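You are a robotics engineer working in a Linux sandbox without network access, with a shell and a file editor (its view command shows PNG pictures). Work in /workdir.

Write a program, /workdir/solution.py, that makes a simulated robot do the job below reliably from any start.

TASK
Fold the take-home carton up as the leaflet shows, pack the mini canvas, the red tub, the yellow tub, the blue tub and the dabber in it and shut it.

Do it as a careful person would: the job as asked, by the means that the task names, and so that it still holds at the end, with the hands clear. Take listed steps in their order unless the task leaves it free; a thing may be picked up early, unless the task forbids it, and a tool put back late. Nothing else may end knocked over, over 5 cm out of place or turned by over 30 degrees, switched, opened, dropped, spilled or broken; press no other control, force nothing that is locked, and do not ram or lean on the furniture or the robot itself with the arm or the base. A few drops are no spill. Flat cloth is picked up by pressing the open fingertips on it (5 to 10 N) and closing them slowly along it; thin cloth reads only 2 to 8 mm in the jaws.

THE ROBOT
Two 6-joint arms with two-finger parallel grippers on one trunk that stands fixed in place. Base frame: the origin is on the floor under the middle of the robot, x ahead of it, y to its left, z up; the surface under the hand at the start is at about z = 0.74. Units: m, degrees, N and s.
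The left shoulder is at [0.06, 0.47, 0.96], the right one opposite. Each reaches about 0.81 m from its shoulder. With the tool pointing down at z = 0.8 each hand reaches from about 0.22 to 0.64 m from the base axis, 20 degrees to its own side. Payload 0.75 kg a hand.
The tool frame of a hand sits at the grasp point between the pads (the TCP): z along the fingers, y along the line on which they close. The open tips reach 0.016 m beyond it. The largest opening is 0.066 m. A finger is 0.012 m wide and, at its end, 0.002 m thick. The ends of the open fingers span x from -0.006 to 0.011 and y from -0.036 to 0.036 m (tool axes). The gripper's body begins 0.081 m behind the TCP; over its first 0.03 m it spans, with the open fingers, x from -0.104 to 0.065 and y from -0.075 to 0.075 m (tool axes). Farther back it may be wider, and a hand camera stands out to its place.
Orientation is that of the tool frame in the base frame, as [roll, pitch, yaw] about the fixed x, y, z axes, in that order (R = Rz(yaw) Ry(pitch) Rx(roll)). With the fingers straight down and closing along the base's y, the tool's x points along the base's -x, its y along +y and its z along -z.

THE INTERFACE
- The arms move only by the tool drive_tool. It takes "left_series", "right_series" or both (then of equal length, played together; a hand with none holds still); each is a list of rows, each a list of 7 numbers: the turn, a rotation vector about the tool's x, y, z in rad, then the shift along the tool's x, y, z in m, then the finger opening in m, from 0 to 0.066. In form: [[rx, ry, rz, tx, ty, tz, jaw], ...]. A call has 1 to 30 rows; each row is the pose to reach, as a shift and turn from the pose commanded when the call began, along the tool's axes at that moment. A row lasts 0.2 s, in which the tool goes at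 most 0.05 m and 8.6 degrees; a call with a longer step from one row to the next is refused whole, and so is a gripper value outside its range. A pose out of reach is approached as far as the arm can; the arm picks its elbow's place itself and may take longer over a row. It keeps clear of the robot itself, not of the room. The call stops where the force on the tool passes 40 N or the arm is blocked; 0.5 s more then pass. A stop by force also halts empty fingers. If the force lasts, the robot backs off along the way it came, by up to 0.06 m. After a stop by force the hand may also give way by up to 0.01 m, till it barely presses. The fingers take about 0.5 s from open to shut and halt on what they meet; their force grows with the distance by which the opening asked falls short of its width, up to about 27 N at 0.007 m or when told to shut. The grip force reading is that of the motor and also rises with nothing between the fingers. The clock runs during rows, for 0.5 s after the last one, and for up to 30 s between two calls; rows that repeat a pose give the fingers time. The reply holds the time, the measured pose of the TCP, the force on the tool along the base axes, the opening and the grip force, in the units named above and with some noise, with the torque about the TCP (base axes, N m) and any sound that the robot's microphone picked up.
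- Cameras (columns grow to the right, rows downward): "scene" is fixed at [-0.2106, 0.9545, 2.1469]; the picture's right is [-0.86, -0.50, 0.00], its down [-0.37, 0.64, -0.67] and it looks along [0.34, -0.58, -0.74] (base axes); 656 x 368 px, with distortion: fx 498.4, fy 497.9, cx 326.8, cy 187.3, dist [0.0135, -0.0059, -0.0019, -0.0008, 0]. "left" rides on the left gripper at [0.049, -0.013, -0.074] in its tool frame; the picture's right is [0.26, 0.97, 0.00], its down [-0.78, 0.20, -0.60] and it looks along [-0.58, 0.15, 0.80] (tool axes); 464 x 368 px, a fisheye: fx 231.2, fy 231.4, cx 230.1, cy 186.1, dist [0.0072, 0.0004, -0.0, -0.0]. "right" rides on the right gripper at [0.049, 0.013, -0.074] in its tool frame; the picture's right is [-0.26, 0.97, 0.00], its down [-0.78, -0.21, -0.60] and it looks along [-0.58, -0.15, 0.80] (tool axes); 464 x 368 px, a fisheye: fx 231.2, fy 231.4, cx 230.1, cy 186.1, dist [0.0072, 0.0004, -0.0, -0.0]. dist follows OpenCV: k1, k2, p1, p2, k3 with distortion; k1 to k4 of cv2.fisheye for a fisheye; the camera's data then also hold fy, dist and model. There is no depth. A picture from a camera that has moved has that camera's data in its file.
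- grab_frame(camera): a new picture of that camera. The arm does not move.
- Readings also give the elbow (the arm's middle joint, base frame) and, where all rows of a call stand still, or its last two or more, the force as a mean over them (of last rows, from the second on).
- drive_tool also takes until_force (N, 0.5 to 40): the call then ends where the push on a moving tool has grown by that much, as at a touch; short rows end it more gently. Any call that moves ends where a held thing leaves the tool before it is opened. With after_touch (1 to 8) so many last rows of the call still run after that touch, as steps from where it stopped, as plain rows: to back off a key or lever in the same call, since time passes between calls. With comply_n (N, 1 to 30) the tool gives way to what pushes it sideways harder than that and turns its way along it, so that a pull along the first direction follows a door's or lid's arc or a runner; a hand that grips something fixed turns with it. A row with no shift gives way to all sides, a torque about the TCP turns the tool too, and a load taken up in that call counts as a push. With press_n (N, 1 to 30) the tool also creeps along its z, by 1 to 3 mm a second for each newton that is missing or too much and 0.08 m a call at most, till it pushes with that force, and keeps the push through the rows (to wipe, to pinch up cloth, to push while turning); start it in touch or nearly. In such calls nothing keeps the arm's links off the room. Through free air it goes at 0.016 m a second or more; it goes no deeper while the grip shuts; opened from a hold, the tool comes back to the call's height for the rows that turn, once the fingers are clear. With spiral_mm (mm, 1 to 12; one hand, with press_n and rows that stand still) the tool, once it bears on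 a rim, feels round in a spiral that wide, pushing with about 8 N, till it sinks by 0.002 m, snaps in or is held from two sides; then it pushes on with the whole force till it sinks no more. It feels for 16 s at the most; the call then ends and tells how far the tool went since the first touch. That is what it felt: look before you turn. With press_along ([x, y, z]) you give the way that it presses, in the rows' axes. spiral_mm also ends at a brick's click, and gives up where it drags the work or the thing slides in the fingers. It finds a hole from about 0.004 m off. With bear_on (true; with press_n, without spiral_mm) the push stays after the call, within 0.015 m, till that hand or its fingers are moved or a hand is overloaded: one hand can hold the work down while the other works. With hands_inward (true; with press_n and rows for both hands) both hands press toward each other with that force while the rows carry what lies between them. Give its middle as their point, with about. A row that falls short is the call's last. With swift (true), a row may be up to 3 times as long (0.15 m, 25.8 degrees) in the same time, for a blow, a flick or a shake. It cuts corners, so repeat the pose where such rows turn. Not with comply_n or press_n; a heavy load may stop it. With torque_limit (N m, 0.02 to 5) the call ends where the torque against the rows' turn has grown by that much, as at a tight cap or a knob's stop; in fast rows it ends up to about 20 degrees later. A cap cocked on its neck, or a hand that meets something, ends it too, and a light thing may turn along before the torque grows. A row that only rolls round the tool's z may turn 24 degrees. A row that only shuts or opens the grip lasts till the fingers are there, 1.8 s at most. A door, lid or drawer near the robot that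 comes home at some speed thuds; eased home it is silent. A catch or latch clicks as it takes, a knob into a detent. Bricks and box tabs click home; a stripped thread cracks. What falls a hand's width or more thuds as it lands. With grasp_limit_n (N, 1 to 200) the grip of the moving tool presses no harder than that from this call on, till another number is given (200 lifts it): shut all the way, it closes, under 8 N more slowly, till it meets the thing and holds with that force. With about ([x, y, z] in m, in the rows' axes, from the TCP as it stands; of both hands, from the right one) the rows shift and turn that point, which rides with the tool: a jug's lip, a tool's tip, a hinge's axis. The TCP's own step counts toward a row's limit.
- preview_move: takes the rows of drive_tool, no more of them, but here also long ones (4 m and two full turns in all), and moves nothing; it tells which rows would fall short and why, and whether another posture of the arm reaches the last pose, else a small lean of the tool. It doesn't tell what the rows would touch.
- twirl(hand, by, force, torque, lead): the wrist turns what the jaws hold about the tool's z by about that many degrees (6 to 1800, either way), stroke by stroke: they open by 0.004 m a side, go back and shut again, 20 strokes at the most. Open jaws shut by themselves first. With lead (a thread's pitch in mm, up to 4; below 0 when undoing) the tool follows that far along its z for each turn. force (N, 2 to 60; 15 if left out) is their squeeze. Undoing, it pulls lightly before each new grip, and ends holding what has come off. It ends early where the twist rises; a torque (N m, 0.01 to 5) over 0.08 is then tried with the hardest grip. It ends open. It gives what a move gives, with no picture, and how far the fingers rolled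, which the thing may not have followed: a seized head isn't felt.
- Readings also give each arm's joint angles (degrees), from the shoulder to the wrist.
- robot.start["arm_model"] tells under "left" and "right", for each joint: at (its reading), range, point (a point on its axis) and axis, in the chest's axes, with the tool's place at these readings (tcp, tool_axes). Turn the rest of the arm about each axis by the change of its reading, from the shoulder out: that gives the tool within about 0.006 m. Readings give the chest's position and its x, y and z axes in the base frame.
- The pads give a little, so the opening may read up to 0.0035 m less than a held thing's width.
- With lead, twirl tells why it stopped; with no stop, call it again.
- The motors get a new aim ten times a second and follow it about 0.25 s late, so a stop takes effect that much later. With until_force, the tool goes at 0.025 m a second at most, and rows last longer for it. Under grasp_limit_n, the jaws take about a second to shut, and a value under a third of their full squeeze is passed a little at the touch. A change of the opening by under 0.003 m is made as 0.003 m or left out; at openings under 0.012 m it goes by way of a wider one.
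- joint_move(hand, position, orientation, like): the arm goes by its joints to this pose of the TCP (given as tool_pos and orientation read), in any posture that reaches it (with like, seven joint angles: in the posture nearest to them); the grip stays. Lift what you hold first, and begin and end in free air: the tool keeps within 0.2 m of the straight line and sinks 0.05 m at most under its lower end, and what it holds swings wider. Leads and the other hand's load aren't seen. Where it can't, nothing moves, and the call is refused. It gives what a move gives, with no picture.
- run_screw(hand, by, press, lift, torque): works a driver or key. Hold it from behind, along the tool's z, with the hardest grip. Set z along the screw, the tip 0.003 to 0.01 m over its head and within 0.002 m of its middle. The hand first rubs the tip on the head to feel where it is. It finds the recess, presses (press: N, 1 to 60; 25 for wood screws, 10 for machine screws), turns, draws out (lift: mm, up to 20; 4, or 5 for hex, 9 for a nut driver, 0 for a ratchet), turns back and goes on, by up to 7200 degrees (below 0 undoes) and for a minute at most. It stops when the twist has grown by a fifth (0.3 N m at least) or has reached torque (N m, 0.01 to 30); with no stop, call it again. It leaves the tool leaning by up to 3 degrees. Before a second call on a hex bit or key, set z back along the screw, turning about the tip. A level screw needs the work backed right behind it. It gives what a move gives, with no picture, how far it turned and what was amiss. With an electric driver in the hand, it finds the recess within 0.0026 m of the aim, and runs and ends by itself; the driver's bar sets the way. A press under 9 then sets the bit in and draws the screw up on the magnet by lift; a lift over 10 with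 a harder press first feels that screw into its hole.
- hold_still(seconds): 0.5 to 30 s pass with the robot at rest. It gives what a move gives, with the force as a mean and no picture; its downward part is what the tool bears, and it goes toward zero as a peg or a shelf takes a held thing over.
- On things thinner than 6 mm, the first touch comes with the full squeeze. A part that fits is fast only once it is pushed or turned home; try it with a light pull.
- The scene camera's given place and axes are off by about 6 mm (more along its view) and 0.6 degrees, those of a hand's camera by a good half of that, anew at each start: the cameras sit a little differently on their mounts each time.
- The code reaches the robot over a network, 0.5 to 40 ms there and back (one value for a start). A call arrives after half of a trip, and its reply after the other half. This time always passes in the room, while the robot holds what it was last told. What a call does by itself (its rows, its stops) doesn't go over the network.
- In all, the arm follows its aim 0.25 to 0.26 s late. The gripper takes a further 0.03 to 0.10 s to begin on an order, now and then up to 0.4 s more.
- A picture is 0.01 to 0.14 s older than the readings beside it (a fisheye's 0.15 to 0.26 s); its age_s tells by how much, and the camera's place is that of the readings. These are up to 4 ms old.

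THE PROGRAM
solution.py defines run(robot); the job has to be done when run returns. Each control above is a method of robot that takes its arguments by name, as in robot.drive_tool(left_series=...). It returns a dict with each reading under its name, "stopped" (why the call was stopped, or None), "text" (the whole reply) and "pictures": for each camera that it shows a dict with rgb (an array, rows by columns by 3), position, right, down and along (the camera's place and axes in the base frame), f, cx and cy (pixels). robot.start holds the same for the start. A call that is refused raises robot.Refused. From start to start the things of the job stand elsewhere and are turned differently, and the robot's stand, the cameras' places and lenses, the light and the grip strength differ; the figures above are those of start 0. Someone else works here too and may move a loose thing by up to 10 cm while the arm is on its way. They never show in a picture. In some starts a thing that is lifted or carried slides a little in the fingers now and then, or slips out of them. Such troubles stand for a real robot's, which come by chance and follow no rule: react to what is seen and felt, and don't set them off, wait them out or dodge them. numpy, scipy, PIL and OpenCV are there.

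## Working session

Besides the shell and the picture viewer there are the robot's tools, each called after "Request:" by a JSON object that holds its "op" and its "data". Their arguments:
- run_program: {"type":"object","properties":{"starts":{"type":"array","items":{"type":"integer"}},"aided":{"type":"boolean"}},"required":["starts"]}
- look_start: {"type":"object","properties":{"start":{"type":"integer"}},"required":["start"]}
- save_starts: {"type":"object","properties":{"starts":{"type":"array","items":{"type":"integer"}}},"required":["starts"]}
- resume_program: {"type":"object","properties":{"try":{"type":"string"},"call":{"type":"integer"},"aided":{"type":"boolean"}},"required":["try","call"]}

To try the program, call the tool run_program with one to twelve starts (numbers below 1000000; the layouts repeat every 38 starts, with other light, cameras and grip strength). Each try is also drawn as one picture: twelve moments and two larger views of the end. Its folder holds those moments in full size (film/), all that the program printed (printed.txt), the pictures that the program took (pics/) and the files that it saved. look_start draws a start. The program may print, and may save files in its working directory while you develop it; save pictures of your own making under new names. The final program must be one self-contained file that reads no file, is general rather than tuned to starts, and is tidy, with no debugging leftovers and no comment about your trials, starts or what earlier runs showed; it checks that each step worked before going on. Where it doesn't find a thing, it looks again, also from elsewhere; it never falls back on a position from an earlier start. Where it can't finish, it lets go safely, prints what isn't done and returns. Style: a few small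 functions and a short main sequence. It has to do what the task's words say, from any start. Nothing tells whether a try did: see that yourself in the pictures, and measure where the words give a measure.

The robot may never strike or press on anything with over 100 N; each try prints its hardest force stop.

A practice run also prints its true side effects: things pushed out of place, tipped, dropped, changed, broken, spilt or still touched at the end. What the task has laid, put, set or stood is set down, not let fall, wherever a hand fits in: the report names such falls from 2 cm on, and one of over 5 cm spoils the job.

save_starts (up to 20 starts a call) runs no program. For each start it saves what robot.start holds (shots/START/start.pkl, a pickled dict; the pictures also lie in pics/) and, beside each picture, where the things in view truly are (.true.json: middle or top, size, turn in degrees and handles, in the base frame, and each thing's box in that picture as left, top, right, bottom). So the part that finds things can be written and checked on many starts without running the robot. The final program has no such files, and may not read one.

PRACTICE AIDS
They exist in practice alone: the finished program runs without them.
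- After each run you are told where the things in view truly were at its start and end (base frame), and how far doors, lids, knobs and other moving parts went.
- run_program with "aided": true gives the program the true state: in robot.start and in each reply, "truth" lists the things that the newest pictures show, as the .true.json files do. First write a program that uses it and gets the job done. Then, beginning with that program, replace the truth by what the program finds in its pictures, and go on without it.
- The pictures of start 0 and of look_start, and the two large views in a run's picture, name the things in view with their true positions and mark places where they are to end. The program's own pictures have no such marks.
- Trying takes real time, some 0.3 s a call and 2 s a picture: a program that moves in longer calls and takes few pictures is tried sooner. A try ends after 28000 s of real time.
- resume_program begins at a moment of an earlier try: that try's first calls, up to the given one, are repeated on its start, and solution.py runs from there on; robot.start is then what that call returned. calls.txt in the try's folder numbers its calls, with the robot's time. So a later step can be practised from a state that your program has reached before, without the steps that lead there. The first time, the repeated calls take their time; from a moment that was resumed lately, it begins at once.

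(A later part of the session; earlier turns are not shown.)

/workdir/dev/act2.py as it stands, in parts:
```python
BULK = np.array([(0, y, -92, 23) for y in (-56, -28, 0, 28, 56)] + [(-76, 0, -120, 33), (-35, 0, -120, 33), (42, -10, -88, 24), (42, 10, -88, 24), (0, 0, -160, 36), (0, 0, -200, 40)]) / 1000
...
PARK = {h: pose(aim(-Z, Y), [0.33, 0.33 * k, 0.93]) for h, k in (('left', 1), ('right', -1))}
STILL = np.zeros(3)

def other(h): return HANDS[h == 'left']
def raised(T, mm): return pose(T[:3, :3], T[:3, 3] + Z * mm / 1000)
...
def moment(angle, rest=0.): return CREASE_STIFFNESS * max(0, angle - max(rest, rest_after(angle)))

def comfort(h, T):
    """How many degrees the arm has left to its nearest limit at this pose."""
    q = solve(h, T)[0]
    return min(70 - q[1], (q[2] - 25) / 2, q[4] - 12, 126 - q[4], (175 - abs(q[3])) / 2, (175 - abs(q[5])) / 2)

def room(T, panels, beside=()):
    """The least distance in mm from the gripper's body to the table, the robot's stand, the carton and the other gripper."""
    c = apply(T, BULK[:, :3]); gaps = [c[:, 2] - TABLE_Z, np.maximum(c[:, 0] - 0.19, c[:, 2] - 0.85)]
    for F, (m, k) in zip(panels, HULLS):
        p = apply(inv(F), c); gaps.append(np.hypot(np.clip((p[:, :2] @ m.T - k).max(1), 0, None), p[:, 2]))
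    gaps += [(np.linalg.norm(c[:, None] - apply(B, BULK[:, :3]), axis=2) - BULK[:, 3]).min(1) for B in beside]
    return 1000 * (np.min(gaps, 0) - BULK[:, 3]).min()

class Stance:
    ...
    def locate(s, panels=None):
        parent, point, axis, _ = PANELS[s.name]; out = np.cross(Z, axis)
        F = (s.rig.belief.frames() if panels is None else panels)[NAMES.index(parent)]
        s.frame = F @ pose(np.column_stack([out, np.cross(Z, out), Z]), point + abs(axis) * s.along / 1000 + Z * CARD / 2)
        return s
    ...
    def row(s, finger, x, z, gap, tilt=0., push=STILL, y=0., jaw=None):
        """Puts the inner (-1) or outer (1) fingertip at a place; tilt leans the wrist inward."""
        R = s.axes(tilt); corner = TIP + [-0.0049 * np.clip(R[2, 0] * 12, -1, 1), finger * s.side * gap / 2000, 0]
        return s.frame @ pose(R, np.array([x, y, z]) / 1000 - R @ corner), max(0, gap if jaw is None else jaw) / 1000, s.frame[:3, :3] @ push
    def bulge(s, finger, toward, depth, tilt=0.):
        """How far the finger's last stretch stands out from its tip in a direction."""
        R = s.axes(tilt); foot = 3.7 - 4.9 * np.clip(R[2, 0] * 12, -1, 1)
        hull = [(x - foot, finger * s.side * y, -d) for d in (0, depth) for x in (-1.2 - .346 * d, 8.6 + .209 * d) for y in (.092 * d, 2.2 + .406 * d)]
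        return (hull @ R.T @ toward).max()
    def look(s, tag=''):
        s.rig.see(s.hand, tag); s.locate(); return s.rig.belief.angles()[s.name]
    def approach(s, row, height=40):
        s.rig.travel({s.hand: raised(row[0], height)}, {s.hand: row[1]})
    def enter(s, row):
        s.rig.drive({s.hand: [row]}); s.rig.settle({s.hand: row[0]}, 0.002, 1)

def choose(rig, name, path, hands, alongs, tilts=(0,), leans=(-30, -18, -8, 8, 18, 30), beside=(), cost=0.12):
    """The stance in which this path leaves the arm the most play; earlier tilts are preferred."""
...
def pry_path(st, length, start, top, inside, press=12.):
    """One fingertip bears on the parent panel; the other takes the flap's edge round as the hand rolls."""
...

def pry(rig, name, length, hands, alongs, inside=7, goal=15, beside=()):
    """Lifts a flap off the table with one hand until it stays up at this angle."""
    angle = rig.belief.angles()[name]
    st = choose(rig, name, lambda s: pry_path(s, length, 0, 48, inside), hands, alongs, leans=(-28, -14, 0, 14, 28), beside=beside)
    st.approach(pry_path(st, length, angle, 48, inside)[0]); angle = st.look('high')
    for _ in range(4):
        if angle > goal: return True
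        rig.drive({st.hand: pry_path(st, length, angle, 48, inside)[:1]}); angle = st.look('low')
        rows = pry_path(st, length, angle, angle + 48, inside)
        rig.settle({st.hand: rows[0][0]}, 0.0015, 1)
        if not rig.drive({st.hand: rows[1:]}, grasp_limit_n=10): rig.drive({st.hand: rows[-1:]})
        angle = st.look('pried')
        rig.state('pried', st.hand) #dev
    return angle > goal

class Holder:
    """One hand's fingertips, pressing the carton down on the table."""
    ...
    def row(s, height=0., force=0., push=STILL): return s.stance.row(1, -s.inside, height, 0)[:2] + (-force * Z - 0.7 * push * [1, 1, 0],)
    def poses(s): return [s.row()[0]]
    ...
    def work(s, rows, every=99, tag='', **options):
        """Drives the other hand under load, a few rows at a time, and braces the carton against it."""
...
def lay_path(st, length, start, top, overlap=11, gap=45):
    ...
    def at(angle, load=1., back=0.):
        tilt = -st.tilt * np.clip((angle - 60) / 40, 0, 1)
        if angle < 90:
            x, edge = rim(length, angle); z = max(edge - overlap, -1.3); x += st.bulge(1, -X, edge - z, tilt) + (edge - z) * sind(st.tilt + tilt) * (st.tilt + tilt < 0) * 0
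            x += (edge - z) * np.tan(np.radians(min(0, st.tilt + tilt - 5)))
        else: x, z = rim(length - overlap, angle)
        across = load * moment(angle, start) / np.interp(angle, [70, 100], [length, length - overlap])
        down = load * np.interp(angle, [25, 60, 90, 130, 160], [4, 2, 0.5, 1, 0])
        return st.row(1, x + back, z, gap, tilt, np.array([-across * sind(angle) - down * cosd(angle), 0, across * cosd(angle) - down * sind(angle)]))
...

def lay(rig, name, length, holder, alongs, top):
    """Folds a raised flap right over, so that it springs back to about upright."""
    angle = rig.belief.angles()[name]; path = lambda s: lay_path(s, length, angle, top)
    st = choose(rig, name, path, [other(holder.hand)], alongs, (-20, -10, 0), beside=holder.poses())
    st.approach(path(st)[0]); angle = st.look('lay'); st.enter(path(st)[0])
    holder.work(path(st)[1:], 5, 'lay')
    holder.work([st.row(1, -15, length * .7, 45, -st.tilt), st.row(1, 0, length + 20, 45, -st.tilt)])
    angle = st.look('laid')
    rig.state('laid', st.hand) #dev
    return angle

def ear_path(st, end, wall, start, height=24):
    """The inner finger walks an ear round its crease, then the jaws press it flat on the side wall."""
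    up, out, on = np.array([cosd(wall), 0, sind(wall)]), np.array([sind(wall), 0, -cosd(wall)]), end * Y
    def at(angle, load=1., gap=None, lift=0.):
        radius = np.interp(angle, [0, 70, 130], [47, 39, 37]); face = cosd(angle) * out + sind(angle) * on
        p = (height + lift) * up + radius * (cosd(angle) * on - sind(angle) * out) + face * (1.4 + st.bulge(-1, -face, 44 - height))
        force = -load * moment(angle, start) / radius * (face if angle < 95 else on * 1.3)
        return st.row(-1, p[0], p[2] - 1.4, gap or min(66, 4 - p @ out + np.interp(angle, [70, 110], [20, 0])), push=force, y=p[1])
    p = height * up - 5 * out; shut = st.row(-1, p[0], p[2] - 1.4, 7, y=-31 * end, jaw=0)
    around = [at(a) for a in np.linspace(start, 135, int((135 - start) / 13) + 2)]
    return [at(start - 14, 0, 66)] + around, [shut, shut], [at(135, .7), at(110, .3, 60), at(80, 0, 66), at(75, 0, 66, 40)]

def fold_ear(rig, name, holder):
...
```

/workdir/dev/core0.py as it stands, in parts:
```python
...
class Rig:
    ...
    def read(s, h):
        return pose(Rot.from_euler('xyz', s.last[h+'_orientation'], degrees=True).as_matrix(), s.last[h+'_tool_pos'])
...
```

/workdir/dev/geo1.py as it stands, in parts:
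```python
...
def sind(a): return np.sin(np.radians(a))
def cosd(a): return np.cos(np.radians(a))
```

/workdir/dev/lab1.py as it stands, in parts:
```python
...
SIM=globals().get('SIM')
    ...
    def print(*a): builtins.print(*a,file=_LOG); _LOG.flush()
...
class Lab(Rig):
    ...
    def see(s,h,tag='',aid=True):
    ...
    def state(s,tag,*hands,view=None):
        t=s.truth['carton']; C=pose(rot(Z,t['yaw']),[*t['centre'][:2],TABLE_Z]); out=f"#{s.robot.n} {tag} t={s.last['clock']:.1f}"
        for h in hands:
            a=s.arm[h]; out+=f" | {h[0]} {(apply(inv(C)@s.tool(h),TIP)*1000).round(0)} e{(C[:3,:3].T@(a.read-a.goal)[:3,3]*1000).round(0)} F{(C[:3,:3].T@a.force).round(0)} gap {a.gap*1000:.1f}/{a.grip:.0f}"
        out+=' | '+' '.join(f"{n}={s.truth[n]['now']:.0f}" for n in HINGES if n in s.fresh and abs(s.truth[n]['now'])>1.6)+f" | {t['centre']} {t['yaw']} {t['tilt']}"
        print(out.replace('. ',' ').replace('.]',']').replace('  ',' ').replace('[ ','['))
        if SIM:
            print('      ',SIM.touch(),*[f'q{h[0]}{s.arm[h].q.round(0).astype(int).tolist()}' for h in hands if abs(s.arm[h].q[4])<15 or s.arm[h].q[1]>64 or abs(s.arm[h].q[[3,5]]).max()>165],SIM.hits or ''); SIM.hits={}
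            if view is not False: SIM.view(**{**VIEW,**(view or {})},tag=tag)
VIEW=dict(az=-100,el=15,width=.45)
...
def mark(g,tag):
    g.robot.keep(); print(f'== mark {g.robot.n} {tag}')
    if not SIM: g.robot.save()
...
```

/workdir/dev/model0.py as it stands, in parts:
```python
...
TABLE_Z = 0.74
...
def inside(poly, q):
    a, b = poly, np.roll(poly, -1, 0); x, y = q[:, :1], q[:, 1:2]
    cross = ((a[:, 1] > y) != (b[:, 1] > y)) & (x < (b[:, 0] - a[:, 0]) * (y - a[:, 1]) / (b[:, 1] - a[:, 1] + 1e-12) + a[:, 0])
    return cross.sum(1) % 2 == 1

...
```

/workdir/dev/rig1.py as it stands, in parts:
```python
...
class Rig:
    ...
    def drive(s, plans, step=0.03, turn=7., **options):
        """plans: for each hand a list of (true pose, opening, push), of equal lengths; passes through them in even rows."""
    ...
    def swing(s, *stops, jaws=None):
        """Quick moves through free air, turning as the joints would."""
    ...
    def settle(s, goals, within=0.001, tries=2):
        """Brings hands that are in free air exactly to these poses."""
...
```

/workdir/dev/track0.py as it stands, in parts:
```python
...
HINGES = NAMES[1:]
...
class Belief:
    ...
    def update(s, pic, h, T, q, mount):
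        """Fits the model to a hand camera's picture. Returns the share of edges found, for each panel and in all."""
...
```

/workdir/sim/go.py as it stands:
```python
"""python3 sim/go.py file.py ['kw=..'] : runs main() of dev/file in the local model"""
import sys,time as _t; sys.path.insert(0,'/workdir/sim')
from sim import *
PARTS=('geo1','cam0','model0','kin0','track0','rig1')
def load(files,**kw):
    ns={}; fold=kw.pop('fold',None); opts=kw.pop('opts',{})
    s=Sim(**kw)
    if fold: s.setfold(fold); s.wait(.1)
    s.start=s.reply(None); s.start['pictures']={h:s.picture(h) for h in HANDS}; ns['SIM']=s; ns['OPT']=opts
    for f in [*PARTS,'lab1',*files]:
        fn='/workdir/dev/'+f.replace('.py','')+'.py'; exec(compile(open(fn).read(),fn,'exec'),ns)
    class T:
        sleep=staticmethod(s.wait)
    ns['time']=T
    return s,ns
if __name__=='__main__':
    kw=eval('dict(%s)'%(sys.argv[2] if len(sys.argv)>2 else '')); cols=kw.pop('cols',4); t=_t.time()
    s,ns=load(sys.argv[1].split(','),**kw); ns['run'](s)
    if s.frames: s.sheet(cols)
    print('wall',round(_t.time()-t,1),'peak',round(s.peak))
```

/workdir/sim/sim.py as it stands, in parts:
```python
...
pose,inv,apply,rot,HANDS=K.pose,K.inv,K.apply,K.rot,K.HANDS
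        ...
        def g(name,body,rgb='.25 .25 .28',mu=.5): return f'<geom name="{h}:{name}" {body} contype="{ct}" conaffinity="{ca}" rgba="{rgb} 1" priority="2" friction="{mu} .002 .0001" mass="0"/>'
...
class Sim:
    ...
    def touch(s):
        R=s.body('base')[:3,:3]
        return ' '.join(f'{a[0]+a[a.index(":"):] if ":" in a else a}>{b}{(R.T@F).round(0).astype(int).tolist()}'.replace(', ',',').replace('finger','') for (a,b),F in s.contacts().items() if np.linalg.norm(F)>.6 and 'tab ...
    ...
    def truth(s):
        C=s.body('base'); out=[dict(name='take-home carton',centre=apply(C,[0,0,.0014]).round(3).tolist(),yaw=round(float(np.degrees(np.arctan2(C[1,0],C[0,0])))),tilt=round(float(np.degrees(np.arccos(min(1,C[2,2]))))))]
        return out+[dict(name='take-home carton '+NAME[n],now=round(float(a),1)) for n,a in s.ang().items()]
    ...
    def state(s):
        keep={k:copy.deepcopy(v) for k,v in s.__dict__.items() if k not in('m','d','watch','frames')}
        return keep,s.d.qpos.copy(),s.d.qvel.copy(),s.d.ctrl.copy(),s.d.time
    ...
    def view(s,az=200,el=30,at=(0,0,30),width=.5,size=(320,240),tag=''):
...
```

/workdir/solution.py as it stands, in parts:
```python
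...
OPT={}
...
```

```bash
cd /workdir && python3 - <<'E'
s=open('dev/act2.py').read()
s=s.replace('''def room(T, panels, beside=()):''','''def room(T, panels, beside=(), jaw=0.):''')
s=s.replace('''c = apply(T, BULK[:, :3]); gaps = [c[:, 2] - TABLE_Z, np.maximum(c[:, 0] - 0.19, c[:, 2] - 0.85)]''','''c = apply(T, BULK[:, :3]); gaps = [c[:, 2] - TABLE_Z, np.hypot(np.clip(c[:, 0] - 0.175, 0, 1), np.clip(c[:, 2] - 0.825, 0, 1))]''')
s=s.replace("def room(T, panels, beside=(), jaw=0.):","def room(T, panels, beside=()):")
s=s.replace("""x += st.bulge(1, -X, edge - z, tilt) + (edge - z) * sind(st.tilt + tilt) * (st.tilt + tilt < 0) * 0
            x += (edge - z) * np.tan(np.radians(min(0, st.tilt + tilt - 5)))""","""x += (edge - z) * np.tan(np.radians(st.tilt + tilt - 5))""")
s=s.replace("return [at(start - 14, 0, 66)] + around, [shut, shut], [at(135, .7), at(110, .3, 60), at(80, 0, 66), at(75, 0, 66, 40)]","return [at(start - 14, 0, 12)] + around, [shut, shut], [at(135, .7), at(110, .3), at(80, 0), at(75, 0, lift=40)]")
s=s.replace("gap or min(66, 4 - p @ out + np.interp(angle, [70, 110], [20, 0]))","gap or min(66, 4 - p @ out + np.interp(angle, [70, 110], [15, 0]))")
s=s.replace('''        s.rig.see(s.hand, tag); s.locate(); return s.rig.belief.angles()[s.name]
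''','''        s.rig.see(s.hand, tag); s.locate(); return reach_of(s.rig, s.name)[1]
''')
s=s.replace('''def comfort(h, T):''','''def reach_of(rig, name):
    """The length in mm and the slope of the line from a crease to the free edge that it carries."""
    angles = rig.belief.angles(); chain = ['front', 'top', 'inner']
    chain = chain[chain.index(name):] if name in chain else [name]
    end = sum(SPAN[n.rstrip('LR')] * np.exp(1j * np.radians(a)) for n, a in zip(chain, np.cumsum([angles[n] for n in chain])))
    return abs(end), np.angle(end, deg=True)

def comfort(h, T):''')
s=s.replace("STILL = np.zeros(3)\n","STILL = np.zeros(3)\nSPAN = dict(side=48.5, front=48.2, top=6.8, inner=44.6, back=48., lid=183.2, wing=40.6, flap=38.7)\n")
s=s.replace('''def pry(rig, name, length, hands, alongs, inside=7, goal=15, beside=()):
    """Lifts a flap off the table with one hand until it stays up at this angle."""
    angle = rig.belief.angles()[name]''','''def pry(rig, name, hands, alongs, inside=7, goal=13, beside=()):
    """Lifts a flap off the table with one hand until it stays up at this angle."""
    length, angle = reach_of(rig, name)''')
s=s.replace('''def lay(rig, name, length, holder, alongs, top):''','''def lay(rig, name, holder, alongs, top):''').replace('''    angle = rig.belief.angles()[name]; path = lambda s: lay_path''','''    length, angle = reach_of(rig, name); path = lambda s: lay_path''')
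s+='''
def front_path(st, length, slope):
    """Shut fingers lift the front wall upright; then one stays behind it while the other rolls the lip down inside."""
    def lift(radius, angle, force): return st.row(-1, radius * cosd(angle) + 3, max(radius * sind(angle) - 2.8, -1), 0, -35, force * np.array([-sind(angle), 0, cosd(angle)]))
    def roll(x, z, tilt, push): return st.row(-1, x, z, max(0, (2 - x) / cosd(tilt)), tilt, np.array([push[0], 0, push[1]]))
    up = [lift(length + 5, 0, 0), lift(length - 8, 0, 0)] + [lift(np.interp(a, [0, 40, 70, 90], [length - 9, 76, 52, 41]), a, a / 25) for a in range(6, 91, 12)]
    over = [roll(2, 55, -35, (-3, 0)), roll(0, 68, -35, (-3, 0)), roll(-12, 71, -35, (-3, -1)), roll(-25, 68, -35, (-3, -2))]
    over += [roll(-6.8 - 34 * sind(a), 48 + 34 * cosd(a), np.interp(a, [80, 170], [-33, 0]), (-1, -4 * sind(a))) for a in range(65, 171, 15)]
    shut = st.row(-1, -8, 14, 9.5, jaw=0)
    return up, over, [shut, shut], [st.row(-1, -20, 16, 34), st.row(-1, -20, 75, 34)]

def roll_front(rig, holder):
    path = lambda s: front_path(s, *reach_of(rig, 'front'))
    st = choose(rig, 'front', lambda s: sum(path(s), []), [other(holder.hand)], [0, -18], leans=(-18, -8, 0, 8), beside=holder.poses())
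    st.approach(path(st)[0][0]); st.look('front'); up, over, pinch, back = path(st); st.enter(up[0])
    holder.work(up[1:], tag='up') and holder.work(over, 6, 'over') and holder.work(pinch, tag='pinch', grasp_limit_n=16)
    holder.work(back, tag='back'); st.look('rolled')
    rig.state('rolled', st.hand) #dev

def lid_point(back, lid, along, off):
    """In the back crease's stance: a place along the lid, off its outer face."""
    p = 48 * np.exp(1j * np.radians(back)) + (along - 1j * (off + 1.4)) * np.exp(1j * np.radians(back + lid)); return p.real, p.imag - 1.4

def lift_lid(rig, holder, top=48):
    """Takes the flap and lifts the lid off the table, far enough to leave room for a finger."""
    def path(st):
        flap = rig.belief.angles()['flap']
        def at(back, gap, jaw=None, clear=0):
            x, z = lid_point(back, back * .15, 183.2 + (18 + clear) * cosd(flap), -1.4 - (18 + clear) * sind(flap))
            tilt = flap - 90 - 15 + back * .75
            return st.row(1, x + gap / 2 * cosd(tilt), z + gap / 2 * sind(tilt), gap, tilt, jaw=jaw)
        return [at(0, 30)], [at(0, 2, 0)] * 2 + [at(b, 2, 0) for b in [*np.linspace(0, top, 8)[1:], top * .75, top * .5, top * .3]] + [at(top * .3, 30), at(top * .3, 30, clear=40)]
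    st = choose(rig, 'back', lambda s: sum(path(s), []), [other(holder.hand)], [-45, -20], leans=(-18, -8, 0, 8, 18), beside=holder.poses())
    st.approach(path(st)[0][0]); st.look('lid'); first, rows = path(st); st.enter(first[0])
    holder.work(rows, tag='lift', grasp_limit_n=8); st.look('lifted')
    rig.state('lifted', st.hand) #dev
'''
open('dev/act2.py','w').write(s)
E
cat > dev/f7.py <<'E'
def main(g):
    OPT['log']=1; A=lambda n:g.belief.angles()[n]
    if A('sideL')<14:
        g.swing(PARK)
        for n in ('sideL','sideR'): pry(g,n,HANDS,[-60,-30,30,60])
        mark(g,'pried')
    if A('bearR')<60:
        hd=Holder(g,'right','sideL',91,[-60])
        for n in ('sideR','sideL'):
            if A(n)<60: lay(g,n,hd,[50,70],140)
        for n in ('bearL','bearR'): fold_ear(g,n,hd)
        hd.lift(); mark(g,'back ears')
    if A('front')<80:
        hd=Holder(g,'left','sideL',91,[55])
        for n in ('fearL','fearR'): 
            if A(n)<60: fold_ear(g,n,hd)
        mark(g,'front ears')
        pry(g,'top',['right'],[0],5,9,hd.poses()); mark(g,'lip')
        roll_front(g,hd)
        hd.lift(); mark(g,'front')
    if OPT.get('upto')=='front': return
    if A('flap')<60:
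        for n in ('wingL','wingR'): pry(g,n,['left'],[220,250,285])
        pry(g,'flap',['left'],[-40,0]); mark(g,'lid pried')
        hd=Holder(g,'right','wingL',80,[165])
        for n in ('wingR','wingL'): lay(g,n,hd,[265,285],165)
        lay(g,'flap',hd,[-30,0,30],165); hd.lift(); mark(g,'lid laid')
    hd=Holder(g,'right','sideL',91,[20]); lift_lid(g,hd)
E
python3 sim/go.py act2,f7 "C=(.40,-.07,0),off=1,edge=.24,cols=6,opts=dict(upto='front',every=2),fold=dict(sideL=77,sideR=77,fearL=98,fearR=98,bearL=98,bearR=98)" | cut -c1-230 | grep -v '^ see' | sed 's/bearL=98//;s/bearR=98//;s/| l \[[^|]*//;s/l:[pm]>base[^ ]* //g'
```

```text
 stance sideL left along 55 lean 30 tilt 0 side -1 score 10.3
== mark 3 front ears
 stance top right along 0 lean -14 tilt 0 side -1 score 5.5
#10 pried t=12.4 | r [-5 -174  18] e[0 -2 1] F[4 2 -7] gap 66.0/0 | sideL=77 fearL=98  sideR=77 fearR=98  | [0.4, -0.07, 0.741] 0 0
       {('right:rootp', 'fearR'): np.float64(3.6)}
#14 pried t=18.8 | r [-5 -174  18] e[0 -2 1] F[4 2 -7] gap 66.0/0 | sideL=77 fearL=98  sideR=77 fearR=98  | [0.4, -0.07, 0.741] 0 0
       {('right:rootp', 'fearR'): np.float64(3.1)}
#18 pried t=25.3 | r [-5 -174  18] e[-0 -2 1] F[4 2 -7] gap 66.0/0 | sideL=77 fearL=98  sideR=77 fearR=98  | [0.4, -0.07, 0.742] 0 0
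       {('right:rootp', 'fearR'): np.float64(3.0)}
#22 pried t=31.8 | r [-5 -174  18] e[0 -2 1] F[4 2 -7] gap 66.0/0 | sideL=77 fearL=98  sideR=77 fearR=98  | [0.4, -0.07, 0.742] 0 0
       {('right:rootp', 'fearR'): np.float64(3.0)}
== mark 22 lip
 stance front right along 0 lean 0 tilt 0 side -1 score 14.2
#28 up t=36.2 | r [ 0 -185  10] e[0 2 1] F[0 1 -7] gap 0.0/10 | sideL=77 fearL=98  sideR=77 fearR=98  | [0.4, -0.07, 0.742] 0 0
       
#30 up t=37.1 | r [-0 -166  41] e[0 3 2] F[1 1 -7] gap 0.0/10 | sideL=77 fearL=98  sideR=77 fearR=98  | [0.4, -0.07, 0.742] 0 0
       
#32 up t=38.0 | r [-2 -134  54] e[-2 4 2] F[-2 -2 0] gap 0.0/10 | sideL=77 fearL=98  sideR=77 fearR=98  | [0.4, -0.07, 0.742] 0 0
       
#34 up t=38.9 | r [-3 -105  47] e[-3 4 0] F[-5 -5 7] gap 0.0/10 | sideL=77 fearL=98  sideR=77 fearR=98  | [0.4, -0.07, 0.741] 0 0
       
#36 up t=39.6 | r [-2 -98 40] e[-2 2 -0] F[-5 -6 7] gap 0.0/10 | sideL=77 fearL=98  sideR=77 fearR=98  | [0.4, -0.07, 0.741] 0 0
       
#38 over t=40.5 | r [-5 -90 72] e[-5 7 2] F[1 1 -7] gap 2.4/0 | sideL=77 fearL=98  sideR=77 fearR=98  | [0.4, -0.07, 0.742] 0 0
       
#40 over t=41.4 | r [-4 -84 58] e[-4 1 -3] F[-5 -6 6] gap 33.0/0 | sideL=77 fearL=98  sideR=77 fearR=98  | [0.4, -0.07, 0.741] 0 0
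       
#42 over t=42.3 | r [0 -84 37] e[1 -6 -5] F[-5 -6 7] gap 50.4/0 | sideL=77 fearL=98  sideR=77 fearR=98  | [0.4, -0.07, 0.741] 0 0
       
#44 over t=43.2 | r [-0 -79 30] e[0 -1 -1] F[-4 -4 6] gap 43.9/0 | sideL=77 fearL=98  sideR=77 fearR=98  | [0.4, -0.07, 0.741] 0 0
       
#46 over t=44.1 | r [1 -82 24] e[1 1 2] F[-4 -4 6] gap 31.2/0 | sideL=77 fearL=98  sideR=77 fearR=98  | [0.4, -0.07, 0.741] 0 0
       
#48 over t=45.0 | r [3 -89 21] e[2 2 4] F[-4 -3 6] gap 14.7/0 | sideL=77 fearL=98  sideR=77 fearR=98  | [0.4, -0.07, 0.742] 0 0
       
#50 pinch t=45.9 | r [0 -91 19] e[0 2 2] F[0 1 3] gap 0.0/16 | sideL=77 fearL=98  sideR=77 fearR=98  | [0.4, -0.07, 0.742] 0 0
       
#52 back t=47.0 | r [-1 -92 78] e[-1 1 0] F[0 1 -6] gap 34.0/0 | sideL=77 fearL=98  sideR=77 fearR=98  | [0.4, -0.07, 0.741] 0 0
       
#53 rolled t=47.3 | r [-1 -91 78] e[-1 1 0] F[0 1 -6] gap 34.0/0 | sideL=77 fearL=98  sideR=77 fearR=98  | [0.4, -0.07, 0.741] 0 0
       
== mark 54 front
== mark 54 end
wall 24.4 peak 26
```

```bash
cd /workdir && cat scratch/w.py; cat > dev/f8.py <<'E'
def main(g):
    st=choose(g,'top',lambda s:pry_path(s,51.4,0,48,5),['right'],[0],leans=(0,))
    rows=pry_path(st,51.4,0,48,5); st.approach(rows[0]); st.look(); g.drive({'right':rows[:1]}); st.look(); rows=pry_path(st,51.4,0,48,5);g.settle({'right':rows[0][0]},.0015,1)
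    for k in range(1,len(rows),2): g.drive({'right':rows[k:k+2]},grasp_limit_n=10); g.state('p','right',view=dict(az=0,el=3,at=(0,-140,30),width=.25))
E
python3 sim/go.py act2,f8 "C=(.40,-.07,0),off=1,edge=.24,cols=5,fold=dict(sideL=77,sideR=77,fearL=98,fearR=98,bearL=98,bearR=98)" | cut -c1-230 | grep -v '^ see' | sed 's/sideL=77.*bearR=98//'
```

```text
import sys; sys.path.insert(0,'/workdir/sim')
from go import *
kw=eval('dict(%s)'%sys.argv[2]); t0,t1=kw.pop('win'); n=kw.pop('n','sideL'); h=kw.pop('h','right'); cols=kw.pop('cols',6)
s,ns=load(sys.argv[1].split(','),**kw)
def watch(s):
    if t0<=s.d.time<=t1:
        par,hp,a,_=K.PANELS[n]; o=np.cross([0,0,1],a); H=s.body(par)@pose(np.column_stack([o,np.cross([0,0,1],o),[0,0,1]]),hp+[0,0,.0014])
        T=inv(H)@s.body(h); gap=s.d.qpos[s.qa[h]+6:s.qa[h]+8].sum()
        print(f'   t {s.d.time:.1f} th {s.ang()[n]:.1f} tips',*[(apply(T,[.0037,k*gap/2,.016])*1000).round(1) for k in(-1,1)],'tilt %.1f'%np.degrees(np.arctan2(T[0,2],-T[2,2])),s.body('base')[:3,3].round(4),s.touch())
    if s.d.time>t1+.5: raise SystemExit
s.watch=watch; ns['run'](s)
 stance top right along 0 lean 0 tilt 0 side -1 score 8.4
#5 p t=3.6 | r [-2 -173  1] e[-2 -1 1] F[-1 -1 15] gap 63.4/0 |  | [0.4, -0.07, 0.741] 0 0
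       r:m>table[1,0,-17] 
#6 p t=4.5 | r [-1 -172  1] e[-1 -4 0] F[-5 -5 19] gap 48.4/4 |  | [0.4, -0.07, 0.741] 0 0
       r:p>top[1,-2,-13] r:m>inner[0,5,0] 
#7 p t=5.4 | r [-1 -172  4] e[-1 -4 -0] F[-5 -4 20] gap 48.1/3 | top=2 inner=6  | [0.4, -0.07, 0.741] 0 0
       r:p>top[1,-3,-14] r:m>inner[1,5,0] 
#8 p t=6.3 | r [-1 -171  8] e[-1 -4 -0] F[-5 -4 19] gap 47.7/3 | top=6 inner=11  | [0.4, -0.07, 0.741] 0 0
       r:p>top[1,-4,-12] r:m>inner[0,6,-1] 
#9 p t=7.2 | r [-1 -169  13] e[-1 -4 -1] F[-4 -4 18] gap 47.2/3 | top=10 inner=19  | [0.4, -0.07, 0.742] 0 0
       r:p>top[0,-5,-11] r:m>inner[1,6,-2] 
#10 p t=8.1 | r [-1 -166  17] e[-1 -4 -1] F[-4 -4 17] gap 46.3/3 | top=11 inner=30  | [0.4, -0.07, 0.742] 0 0
       r:p>top[1,-5,-9] r:m>inner[1,6,-3] 
#11 p t=9.0 | r [-1 -165  19] e[-1 -4 -1] F[-4 -4 16] gap 45.7/3 | top=12 inner=36  | [0.4, -0.07, 0.742] 0 0
       r:p>top[1,-4,-8] r:m>inner[0,6,-4] 
#12 p t=10.7 | r [-1 -176  9] e[-1 -7 1] F[3 0 -3] gap 57.5/0 | inner=13  | [0.4, -0.07, 0.742] 0 0
       r:p>top[1,3,-5] 
#13 p t=11.6 | r [-0 -175  16] e[-0 -2 -0] F[5 3 -8] gap 66.0/0 | inner=13  | [0.4, -0.069, 0.742] 0 0
        
== mark 13 end
wall 5.9 peak 22
```

View /workdir/scratch/a.png

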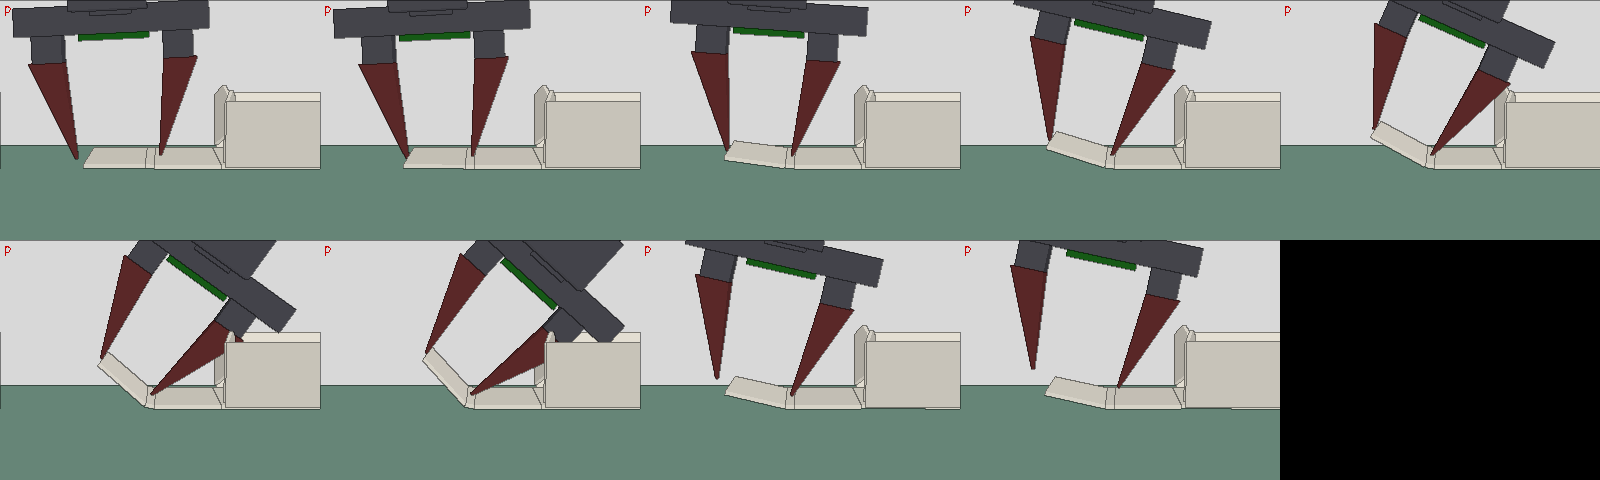

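```bash
cd /workdir && python3 - <<'E'
s=open('dev/f7.py').read()
s=s.replace("        pry(g,'top',['right'],[0],5,9,hd.poses()); mark(g,'lip')\n","")
s=s.replace("        mark(g,'pried')\n    if A('bearR')","        pry(g,'top',['right'],[0],5,9); mark(g,'pried')\n    if A('bearR')")
open('dev/f7.py','w').write(s)
s=open('dev/lab1.py').read()
s=s.replace("SIM.view(**{**VIEW,**(view or {})},tag=tag)","SIM.view(**{**VIEW,**OPT.get('view',{}),**(view or {})},tag=tag)")
s=s.replace("if n in s.fresh and abs(s.truth[n]['now'])>1.6)+","if n in s.fresh and abs(s.truth[n]['now']-said.get(n,0))>1.6)+")
s=s.replace("        for h in hands:\n            a=s.arm[h]; out+=","        said=s.__dict__.setdefault('said',{})\n        for h in hands:\n            a=s.arm[h]\n            if h!=hands[0]: out+=f' | hold {np.linalg.norm(a.force):.0f}'; continue\n            out+=")
s=s.replace("        print(out.replace(","        said.update({n:s.truth[n]['now'] for n in HINGES if n in s.fresh and abs(s.truth[n]['now']-said.get(n,0))>1.6})\n        print(out.replace(")
s=s.replace("print('      ',SIM.touch(),","print('      ',' '.join(w for w in SIM.touch().split() if not (len(hands)>1 and w.startswith(hands[1][0]+':') and ('>base' in w or '>lid' in w))),")
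open('dev/lab1.py','w').write(s)
E
python3 sim/go.py act2,f7 "C=(.40,-.07,0),off=1,edge=.24,cols=5,opts=dict(upto='front',every=2,view=dict(az=0,el=3,at=(0,-110,50),width=.28)),fold=dict(inner=13,sideL=77,sideR=77,fearL=98,fearR=98,bearL=98,bearR=98)" | cut -c1-230 | grep -v '^ see' | grep -v '^ *$'
```

```text
 stance sideL left along 55 lean 30 tilt 0 side -1 score 10.3
== mark 3 front ears
 stance front right along 0 lean 0 tilt 0 side -1 score 14.2
#9 up t=8.3 | r [ 2 -194  6] e[3 -7 -3] F[-1 -3 -7] gap 0.0/16 | hold 28 | inner=16 sideL=77 fearL=98 bearL=98 sideR=77 fearR=98 bearR=98 | [0.4, -0.07, 0.741] 0 0
       r:p>inner[3,5,-1] 
#11 up t=9.2 | r [ 3 -165  43] e[3 3 4] F[0 -2 -6] gap 0.0/17 | hold 27 | front=4 top=33 inner=34 | [0.4, -0.07, 0.741] 0 0
       r:m>inner[0,3,-2] 
#13 up t=10.1 | r [ 3 -134  56] e[3 3 4] F[-1 -4 2] gap 0.0/17 | hold 27 | front=17 top=51 inner=44 | [0.4, -0.07, 0.741] 0 0
       r:m>inner[-1,2,-2] 
#15 up t=11.0 | r [ 3 -107  50] e[3 3 3] F[-3 -8 9] gap 0.0/16 | hold 27 | front=31 top=68 inner=56 | [0.4, -0.07, 0.741] 0 0
       r:p>inner[-2,2,-2] 
#17 up t=11.7 | r [ 3 -102  42] e[3 -2 1] F[-4 -10 11] gap 0.0/16 | hold 27 | top=77 inner=61 fearL=102 fearR=102 | [0.4, -0.07, 0.741] 0 0
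       r:p>inner[-2,4,-4] inner>fearL[0,1,0] inner>fearR[0,1,0] 
#19 over t=12.6 | r [-5 -90 72] e[-4 8 2] F[1 2 -7] gap 2.4/0 | hold 27 | front=16 top=38 inner=29 fearL=98 fearR=98 | [0.4, -0.07, 0.742] 0 0
#21 over t=13.5 | r [-4 -84 58] e[-4 1 -3] F[-5 -6 6] gap 33.0/0 | hold 26 | | [0.4, -0.07, 0.741] 0 0
#23 over t=14.4 | r [1 -84 38] e[1 -6 -5] F[-5 -6 7] gap 50.4/0 | hold 26 | front=11 | [0.4, -0.07, 0.741] 0 0
#25 over t=15.3 | r [-1 -80 29] e[-0 -1 -1] F[-4 -4 6] gap 43.9/0 | hold 26 | front=16 | [0.4, -0.07, 0.741] 0 0
#27 over t=16.2 | r [1 -82 23] e[1 1 2] F[-4 -4 6] gap 31.2/0 | hold 25 | | [0.4, -0.07, 0.741] 0 0
#29 over t=17.1 | r [2 -89 21] e[2 2 3] F[-4 -3 6] gap 14.7/0 | hold 25 | | [0.4, -0.07, 0.741] 0 0
#31 pinch t=18.0 | r [0 -91 19] e[0 2 2] F[0 1 3] gap 0.0/16 | hold 25 | | [0.4, -0.07, 0.742] 0 0
#33 back t=19.1 | r [-1 -92 78] e[-1 1 0] F[0 1 -6] gap 34.0/0 | hold 25 | | [0.4, -0.07, 0.741] 0 0
#34 rolled t=19.3 | r [-2 -91 77] e[-1 1 0] F[0 1 -6] gap 34.0/0 | | [0.4, -0.07, 0.741] 0 0
       l:p>base[2,-3,-11] l:m>base[1,-3,-13] 
== mark 35 front
== mark 35 end
wall 15.3 peak 28
```

View /workdir/scratch/a.png

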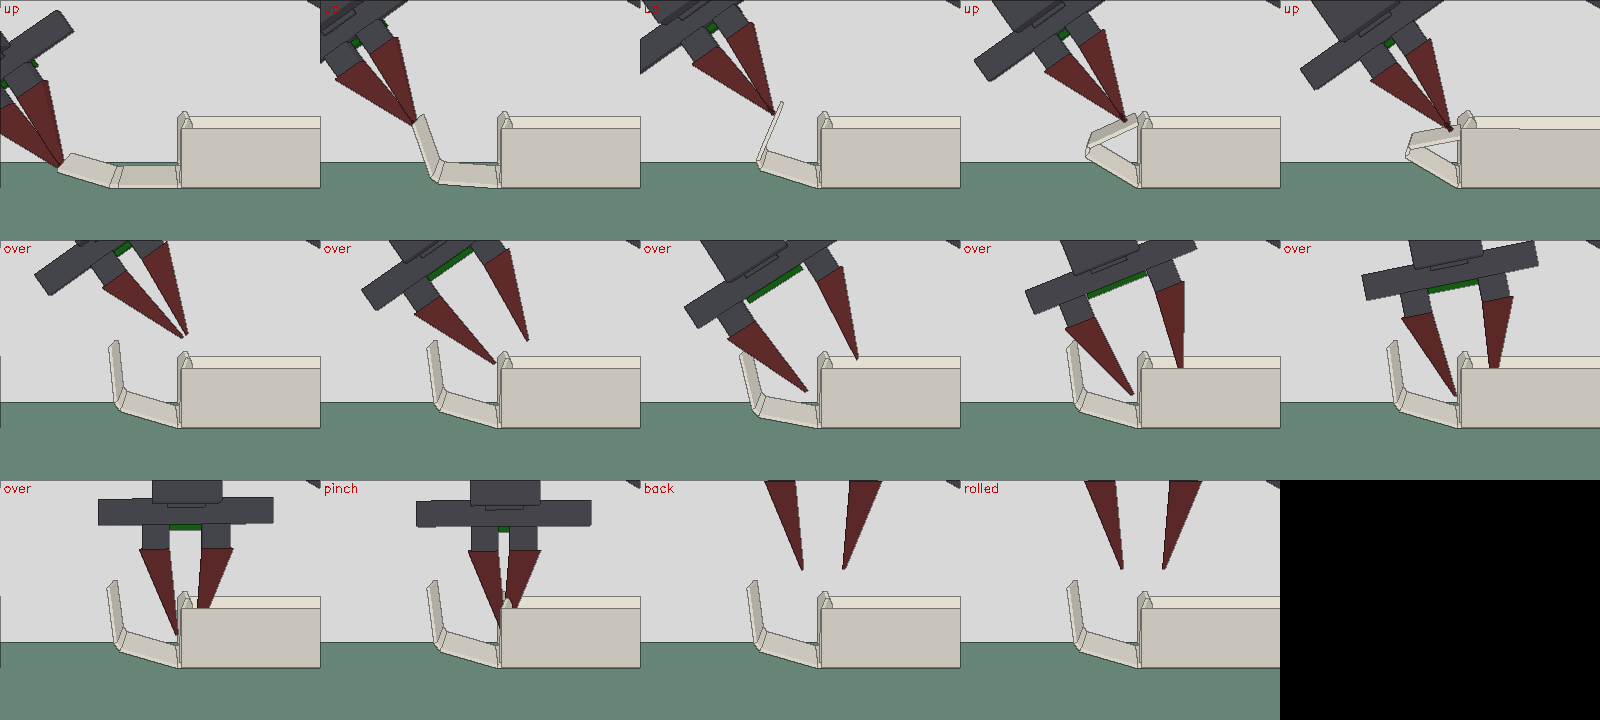

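```bash
cd /workdir && python3 - <<'E'
s=open('dev/act2.py').read()
a=s.index('def front_path'); b=s.index('def lid_point')
s=s[:a]+'''def front_path(st, start):
    """The outer finger lifts the front wall upright and stays behind it while the inner one rolls the lip down inside."""
    def lift(angle, radius, load=1.):
        along = np.array([cosd(angle), 0, sind(angle)]); across = np.cross(along, Y); p = radius * along - 2.8 * across * (radius < 48)
        return st.row(1, p[0], max(p[2] - 1.4, -1.3), 66, np.interp(angle, [10, 50], [-32, -40]), load * (across * moment(angle, start) / 45 - 3 * along * cosd(angle)))
    def roll(angle, tilt, force):
        x, z = -6.8 - 33 * sind(angle), 48 + 33 * cosd(angle)
        return st.row(-1, x, z, (1 - x) / cosd(tilt), tilt, np.array([-3, 0, -force * sind(angle)]))
    def under(back, load): return st.row(1, 50 * cosd(start) - 1 + back, max(48 * sind(start) - 12, -1.3), 66, -32, -3 * load * X)
    up = [under(12, 0), under(0, 1)] + [lift(a, np.interp(a, [20, 60], [47, 41])) for a in np.linspace(start + 4, 91, 9)]
    over = [roll(55, -38, 0)] + [roll(a, np.interp(a, [80, 170], [-32, 0]), np.interp(a, [70, 150], [0, 4])) for a in range(80, 171, 15)]
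    shut = st.row(-1, -8, 14, 9.5, jaw=0)
    return up, over, [shut, shut], [st.row(-1, -20, 16, 34), st.row(-1, -20, 75, 34)]

def roll_front(rig, holder):
    path = lambda s: front_path(s, rig.belief.angles()['front'])
    st = choose(rig, 'front', lambda s: sum(path(s), []), [other(holder.hand)], [0], leans=(-18, -8, 0, 8), beside=holder.poses())
    st.approach(path(st)[0][0]); st.look('front'); up, over, pinch, back = path(st); st.enter(up[0])
    holder.work(up[1:], tag='up') and holder.work(over, 5, 'over') and holder.work(pinch, tag='pinch', grasp_limit_n=16)
    holder.work(back, tag='back'); st.look('rolled')
    rig.state('rolled', st.hand) #dev

'''+s[b:]
open('dev/act2.py','w').write(s)
s=open('dev/f7.py').read()
s=s.replace("        roll_front(g,hd)\n","        lay(g,'top',hd,[0],155); mark(g,'curled'); roll_front(g,hd)\n")
open('dev/f7.py','w').write(s)
E
python3 sim/go.py act2,f7 "C=(.40,-.07,0),off=1,edge=.24,cols=6,opts=dict(upto='front',every=3,view=dict(az=0,el=3,at=(0,-110,50),width=.28)),fold=dict(inner=13,sideL=77,sideR=77,fearL=98,fearR=98,bearL=98,bearR=98)" | cut -c1-230 | grep -v '^ see' | grep -v '^ *$'
```

```text
 stance sideL left along 55 lean 30 tilt 0 side -1 score 10.3
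== mark 3 front ears
 stance top right along 0 lean -8 tilt -20 side -1 score 13.7
#8 lay t=7.4 | r [-7 -169  14] e[-2 -2 -1] F[-0 -4 -6] gap 45.6/2 | hold 29 | top=2 inner=17 sideL=77 fearL=98 bearL=98 sideR=77 fearR=98 bearR=98 | [0.4, -0.07, 0.741] 0 0
       r:m>inner[1,5,-1] 
#10 lay t=8.5 | r [-5 -151  37] e[-0 3 1] F[0 -2 -6] gap 45.3/1 | hold 28 | front=3 top=22 inner=30 | [0.4, -0.07, 0.741] 0 0
       r:m>inner[0,3,-1] 
#12 lay t=9.6 | r [-5 -131  46] e[0 0 1] F[-4 -6 7] gap 45.3/1 | hold 28 | front=8 top=39 inner=36 | [0.4, -0.07, 0.741] 0 0
       r:m>inner[0,3,-1] 
#14 lay t=10.7 | r [-5 -110  41] e[0 2 -0] F[-3 -6 7] gap 45.4/1 | hold 27 | top=62 inner=51 | [0.4, -0.07, 0.741] 0 0
       r:m>inner[0,3,-2] 
#16 lay t=11.8 | r [-4 -99 28] e[1 -5 -3] F[-3 -7 8] gap 45.4/2 | hold 27 | front=4 top=80 inner=65 | [0.4, -0.07, 0.741] 0 0
       r:m>inner[-1,3,-3] 
#18 lay t=12.7 | r [-4 -94 17] e[1 -7 -3] F[-3 -9 9] gap 45.6/2 | hold 27 | front=0 top=94 inner=72 | [0.4, -0.07, 0.742] 0 0
       r:m>inner[0,5,-3] 
#20 t=13.8 | r [-5 -123  74] e[0 -0 -0] F[4 5 -7] gap 45.0/0 | hold 26 | top=48 inner=35 | [0.4, -0.07, 0.741] 0 0
#21 laid t=14.0 | r [-5 -124  74] e[-0 -1 -0] F[4 5 -7] gap 45.0/0 | | [0.4, -0.07, 0.741] 0 0
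       l:p>base[1,-2,-9] l:m>base[1,-2,-12] 
== mark 21 curled
 stance front right along 0 lean 0 tilt 0 side -1 score 14.4
#26 up t=17.4 | r [-2 -118  26] e[-1 -3 -3] F[3 -2 -9] gap 66.5/2 | hold 25 | front=7 | [0.4, -0.07, 0.741] 0 0
       r:m>top[2,6,0] 
#28 up t=18.5 | r [-0 -112  50] e[-0 -10 -2] F[0 -7 -4] gap 66.5/2 | hold 25 | front=34 top=46 | [0.4, -0.07, 0.742] 0 0
       r:m>top[5,10,-5] 
#30 up t=19.6 | r [-2 -71 73] e[-2 10 11] F[-6 -9 4] gap 66.3/1 | hold 25 | front=92 top=44 inner=33 sideL=80 fearL=104 sideR=80 fearR=104 | [0.4, -0.07, 0.742] 0 0
       r:m>front[1,2,-5] r:m>top[1,3,4] inner>fearL[0,0,-1] inner>fearR[0,0,-1] 
#32 up t=20.3 | r [-0 -71 73] e[-0 2 9] F[-12 -16 20] gap 65.9/0 | hold 25 | | [0.4, -0.07, 0.741] 0 0
       r:m>front[7,10,-14] front>fearL[-1,8,-1] front>fearR[1,8,-1] inner>fearL[0,1,-1] inner>fearR[0,1,-1] 
#34 over t=21.4 | r [-1 -77 61] e[3 6 24] F[-10 -13 26] gap 45.1/0 | hold 24 | | [0.402, -0.064, 0.741] 1 0
       r:m>front[7,10,-26] front>fearL[-1,5,0] front>fearR[1,5,0] inner>fearL[0,0,-1] 
   !! force []
#36 over t=22.1 | r [1 -90 59] e[0 0 0] F[1 -1 -0] gap 36.6/1 | hold 1 | front=80 top=52 inner=28 fearL=98 fearR=98 | [0.402, -0.055, 0.742] 1 0
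       r:m>top[0,2,1] 
#38 back t=23.8 | r [-5 -111  78] e[-1 3 1] F[1 1 -6] gap 34.0/0 | hold 14 | front=49 top=50 inner=30 sideL=77 sideR=77 | [0.402, -0.05, 0.741] 1 0
#39 rolled t=24.0 | r [-5 -110  77] e[-1 3 1] F[1 1 -6] gap 34.0/0 | | [0.402, -0.05, 0.741] 1 0
       l:p>base[1,-2,-8] l:m>base[1,-2,-12] 
== mark 40 front
== mark 40 end
wall 18.6 peak 41
```

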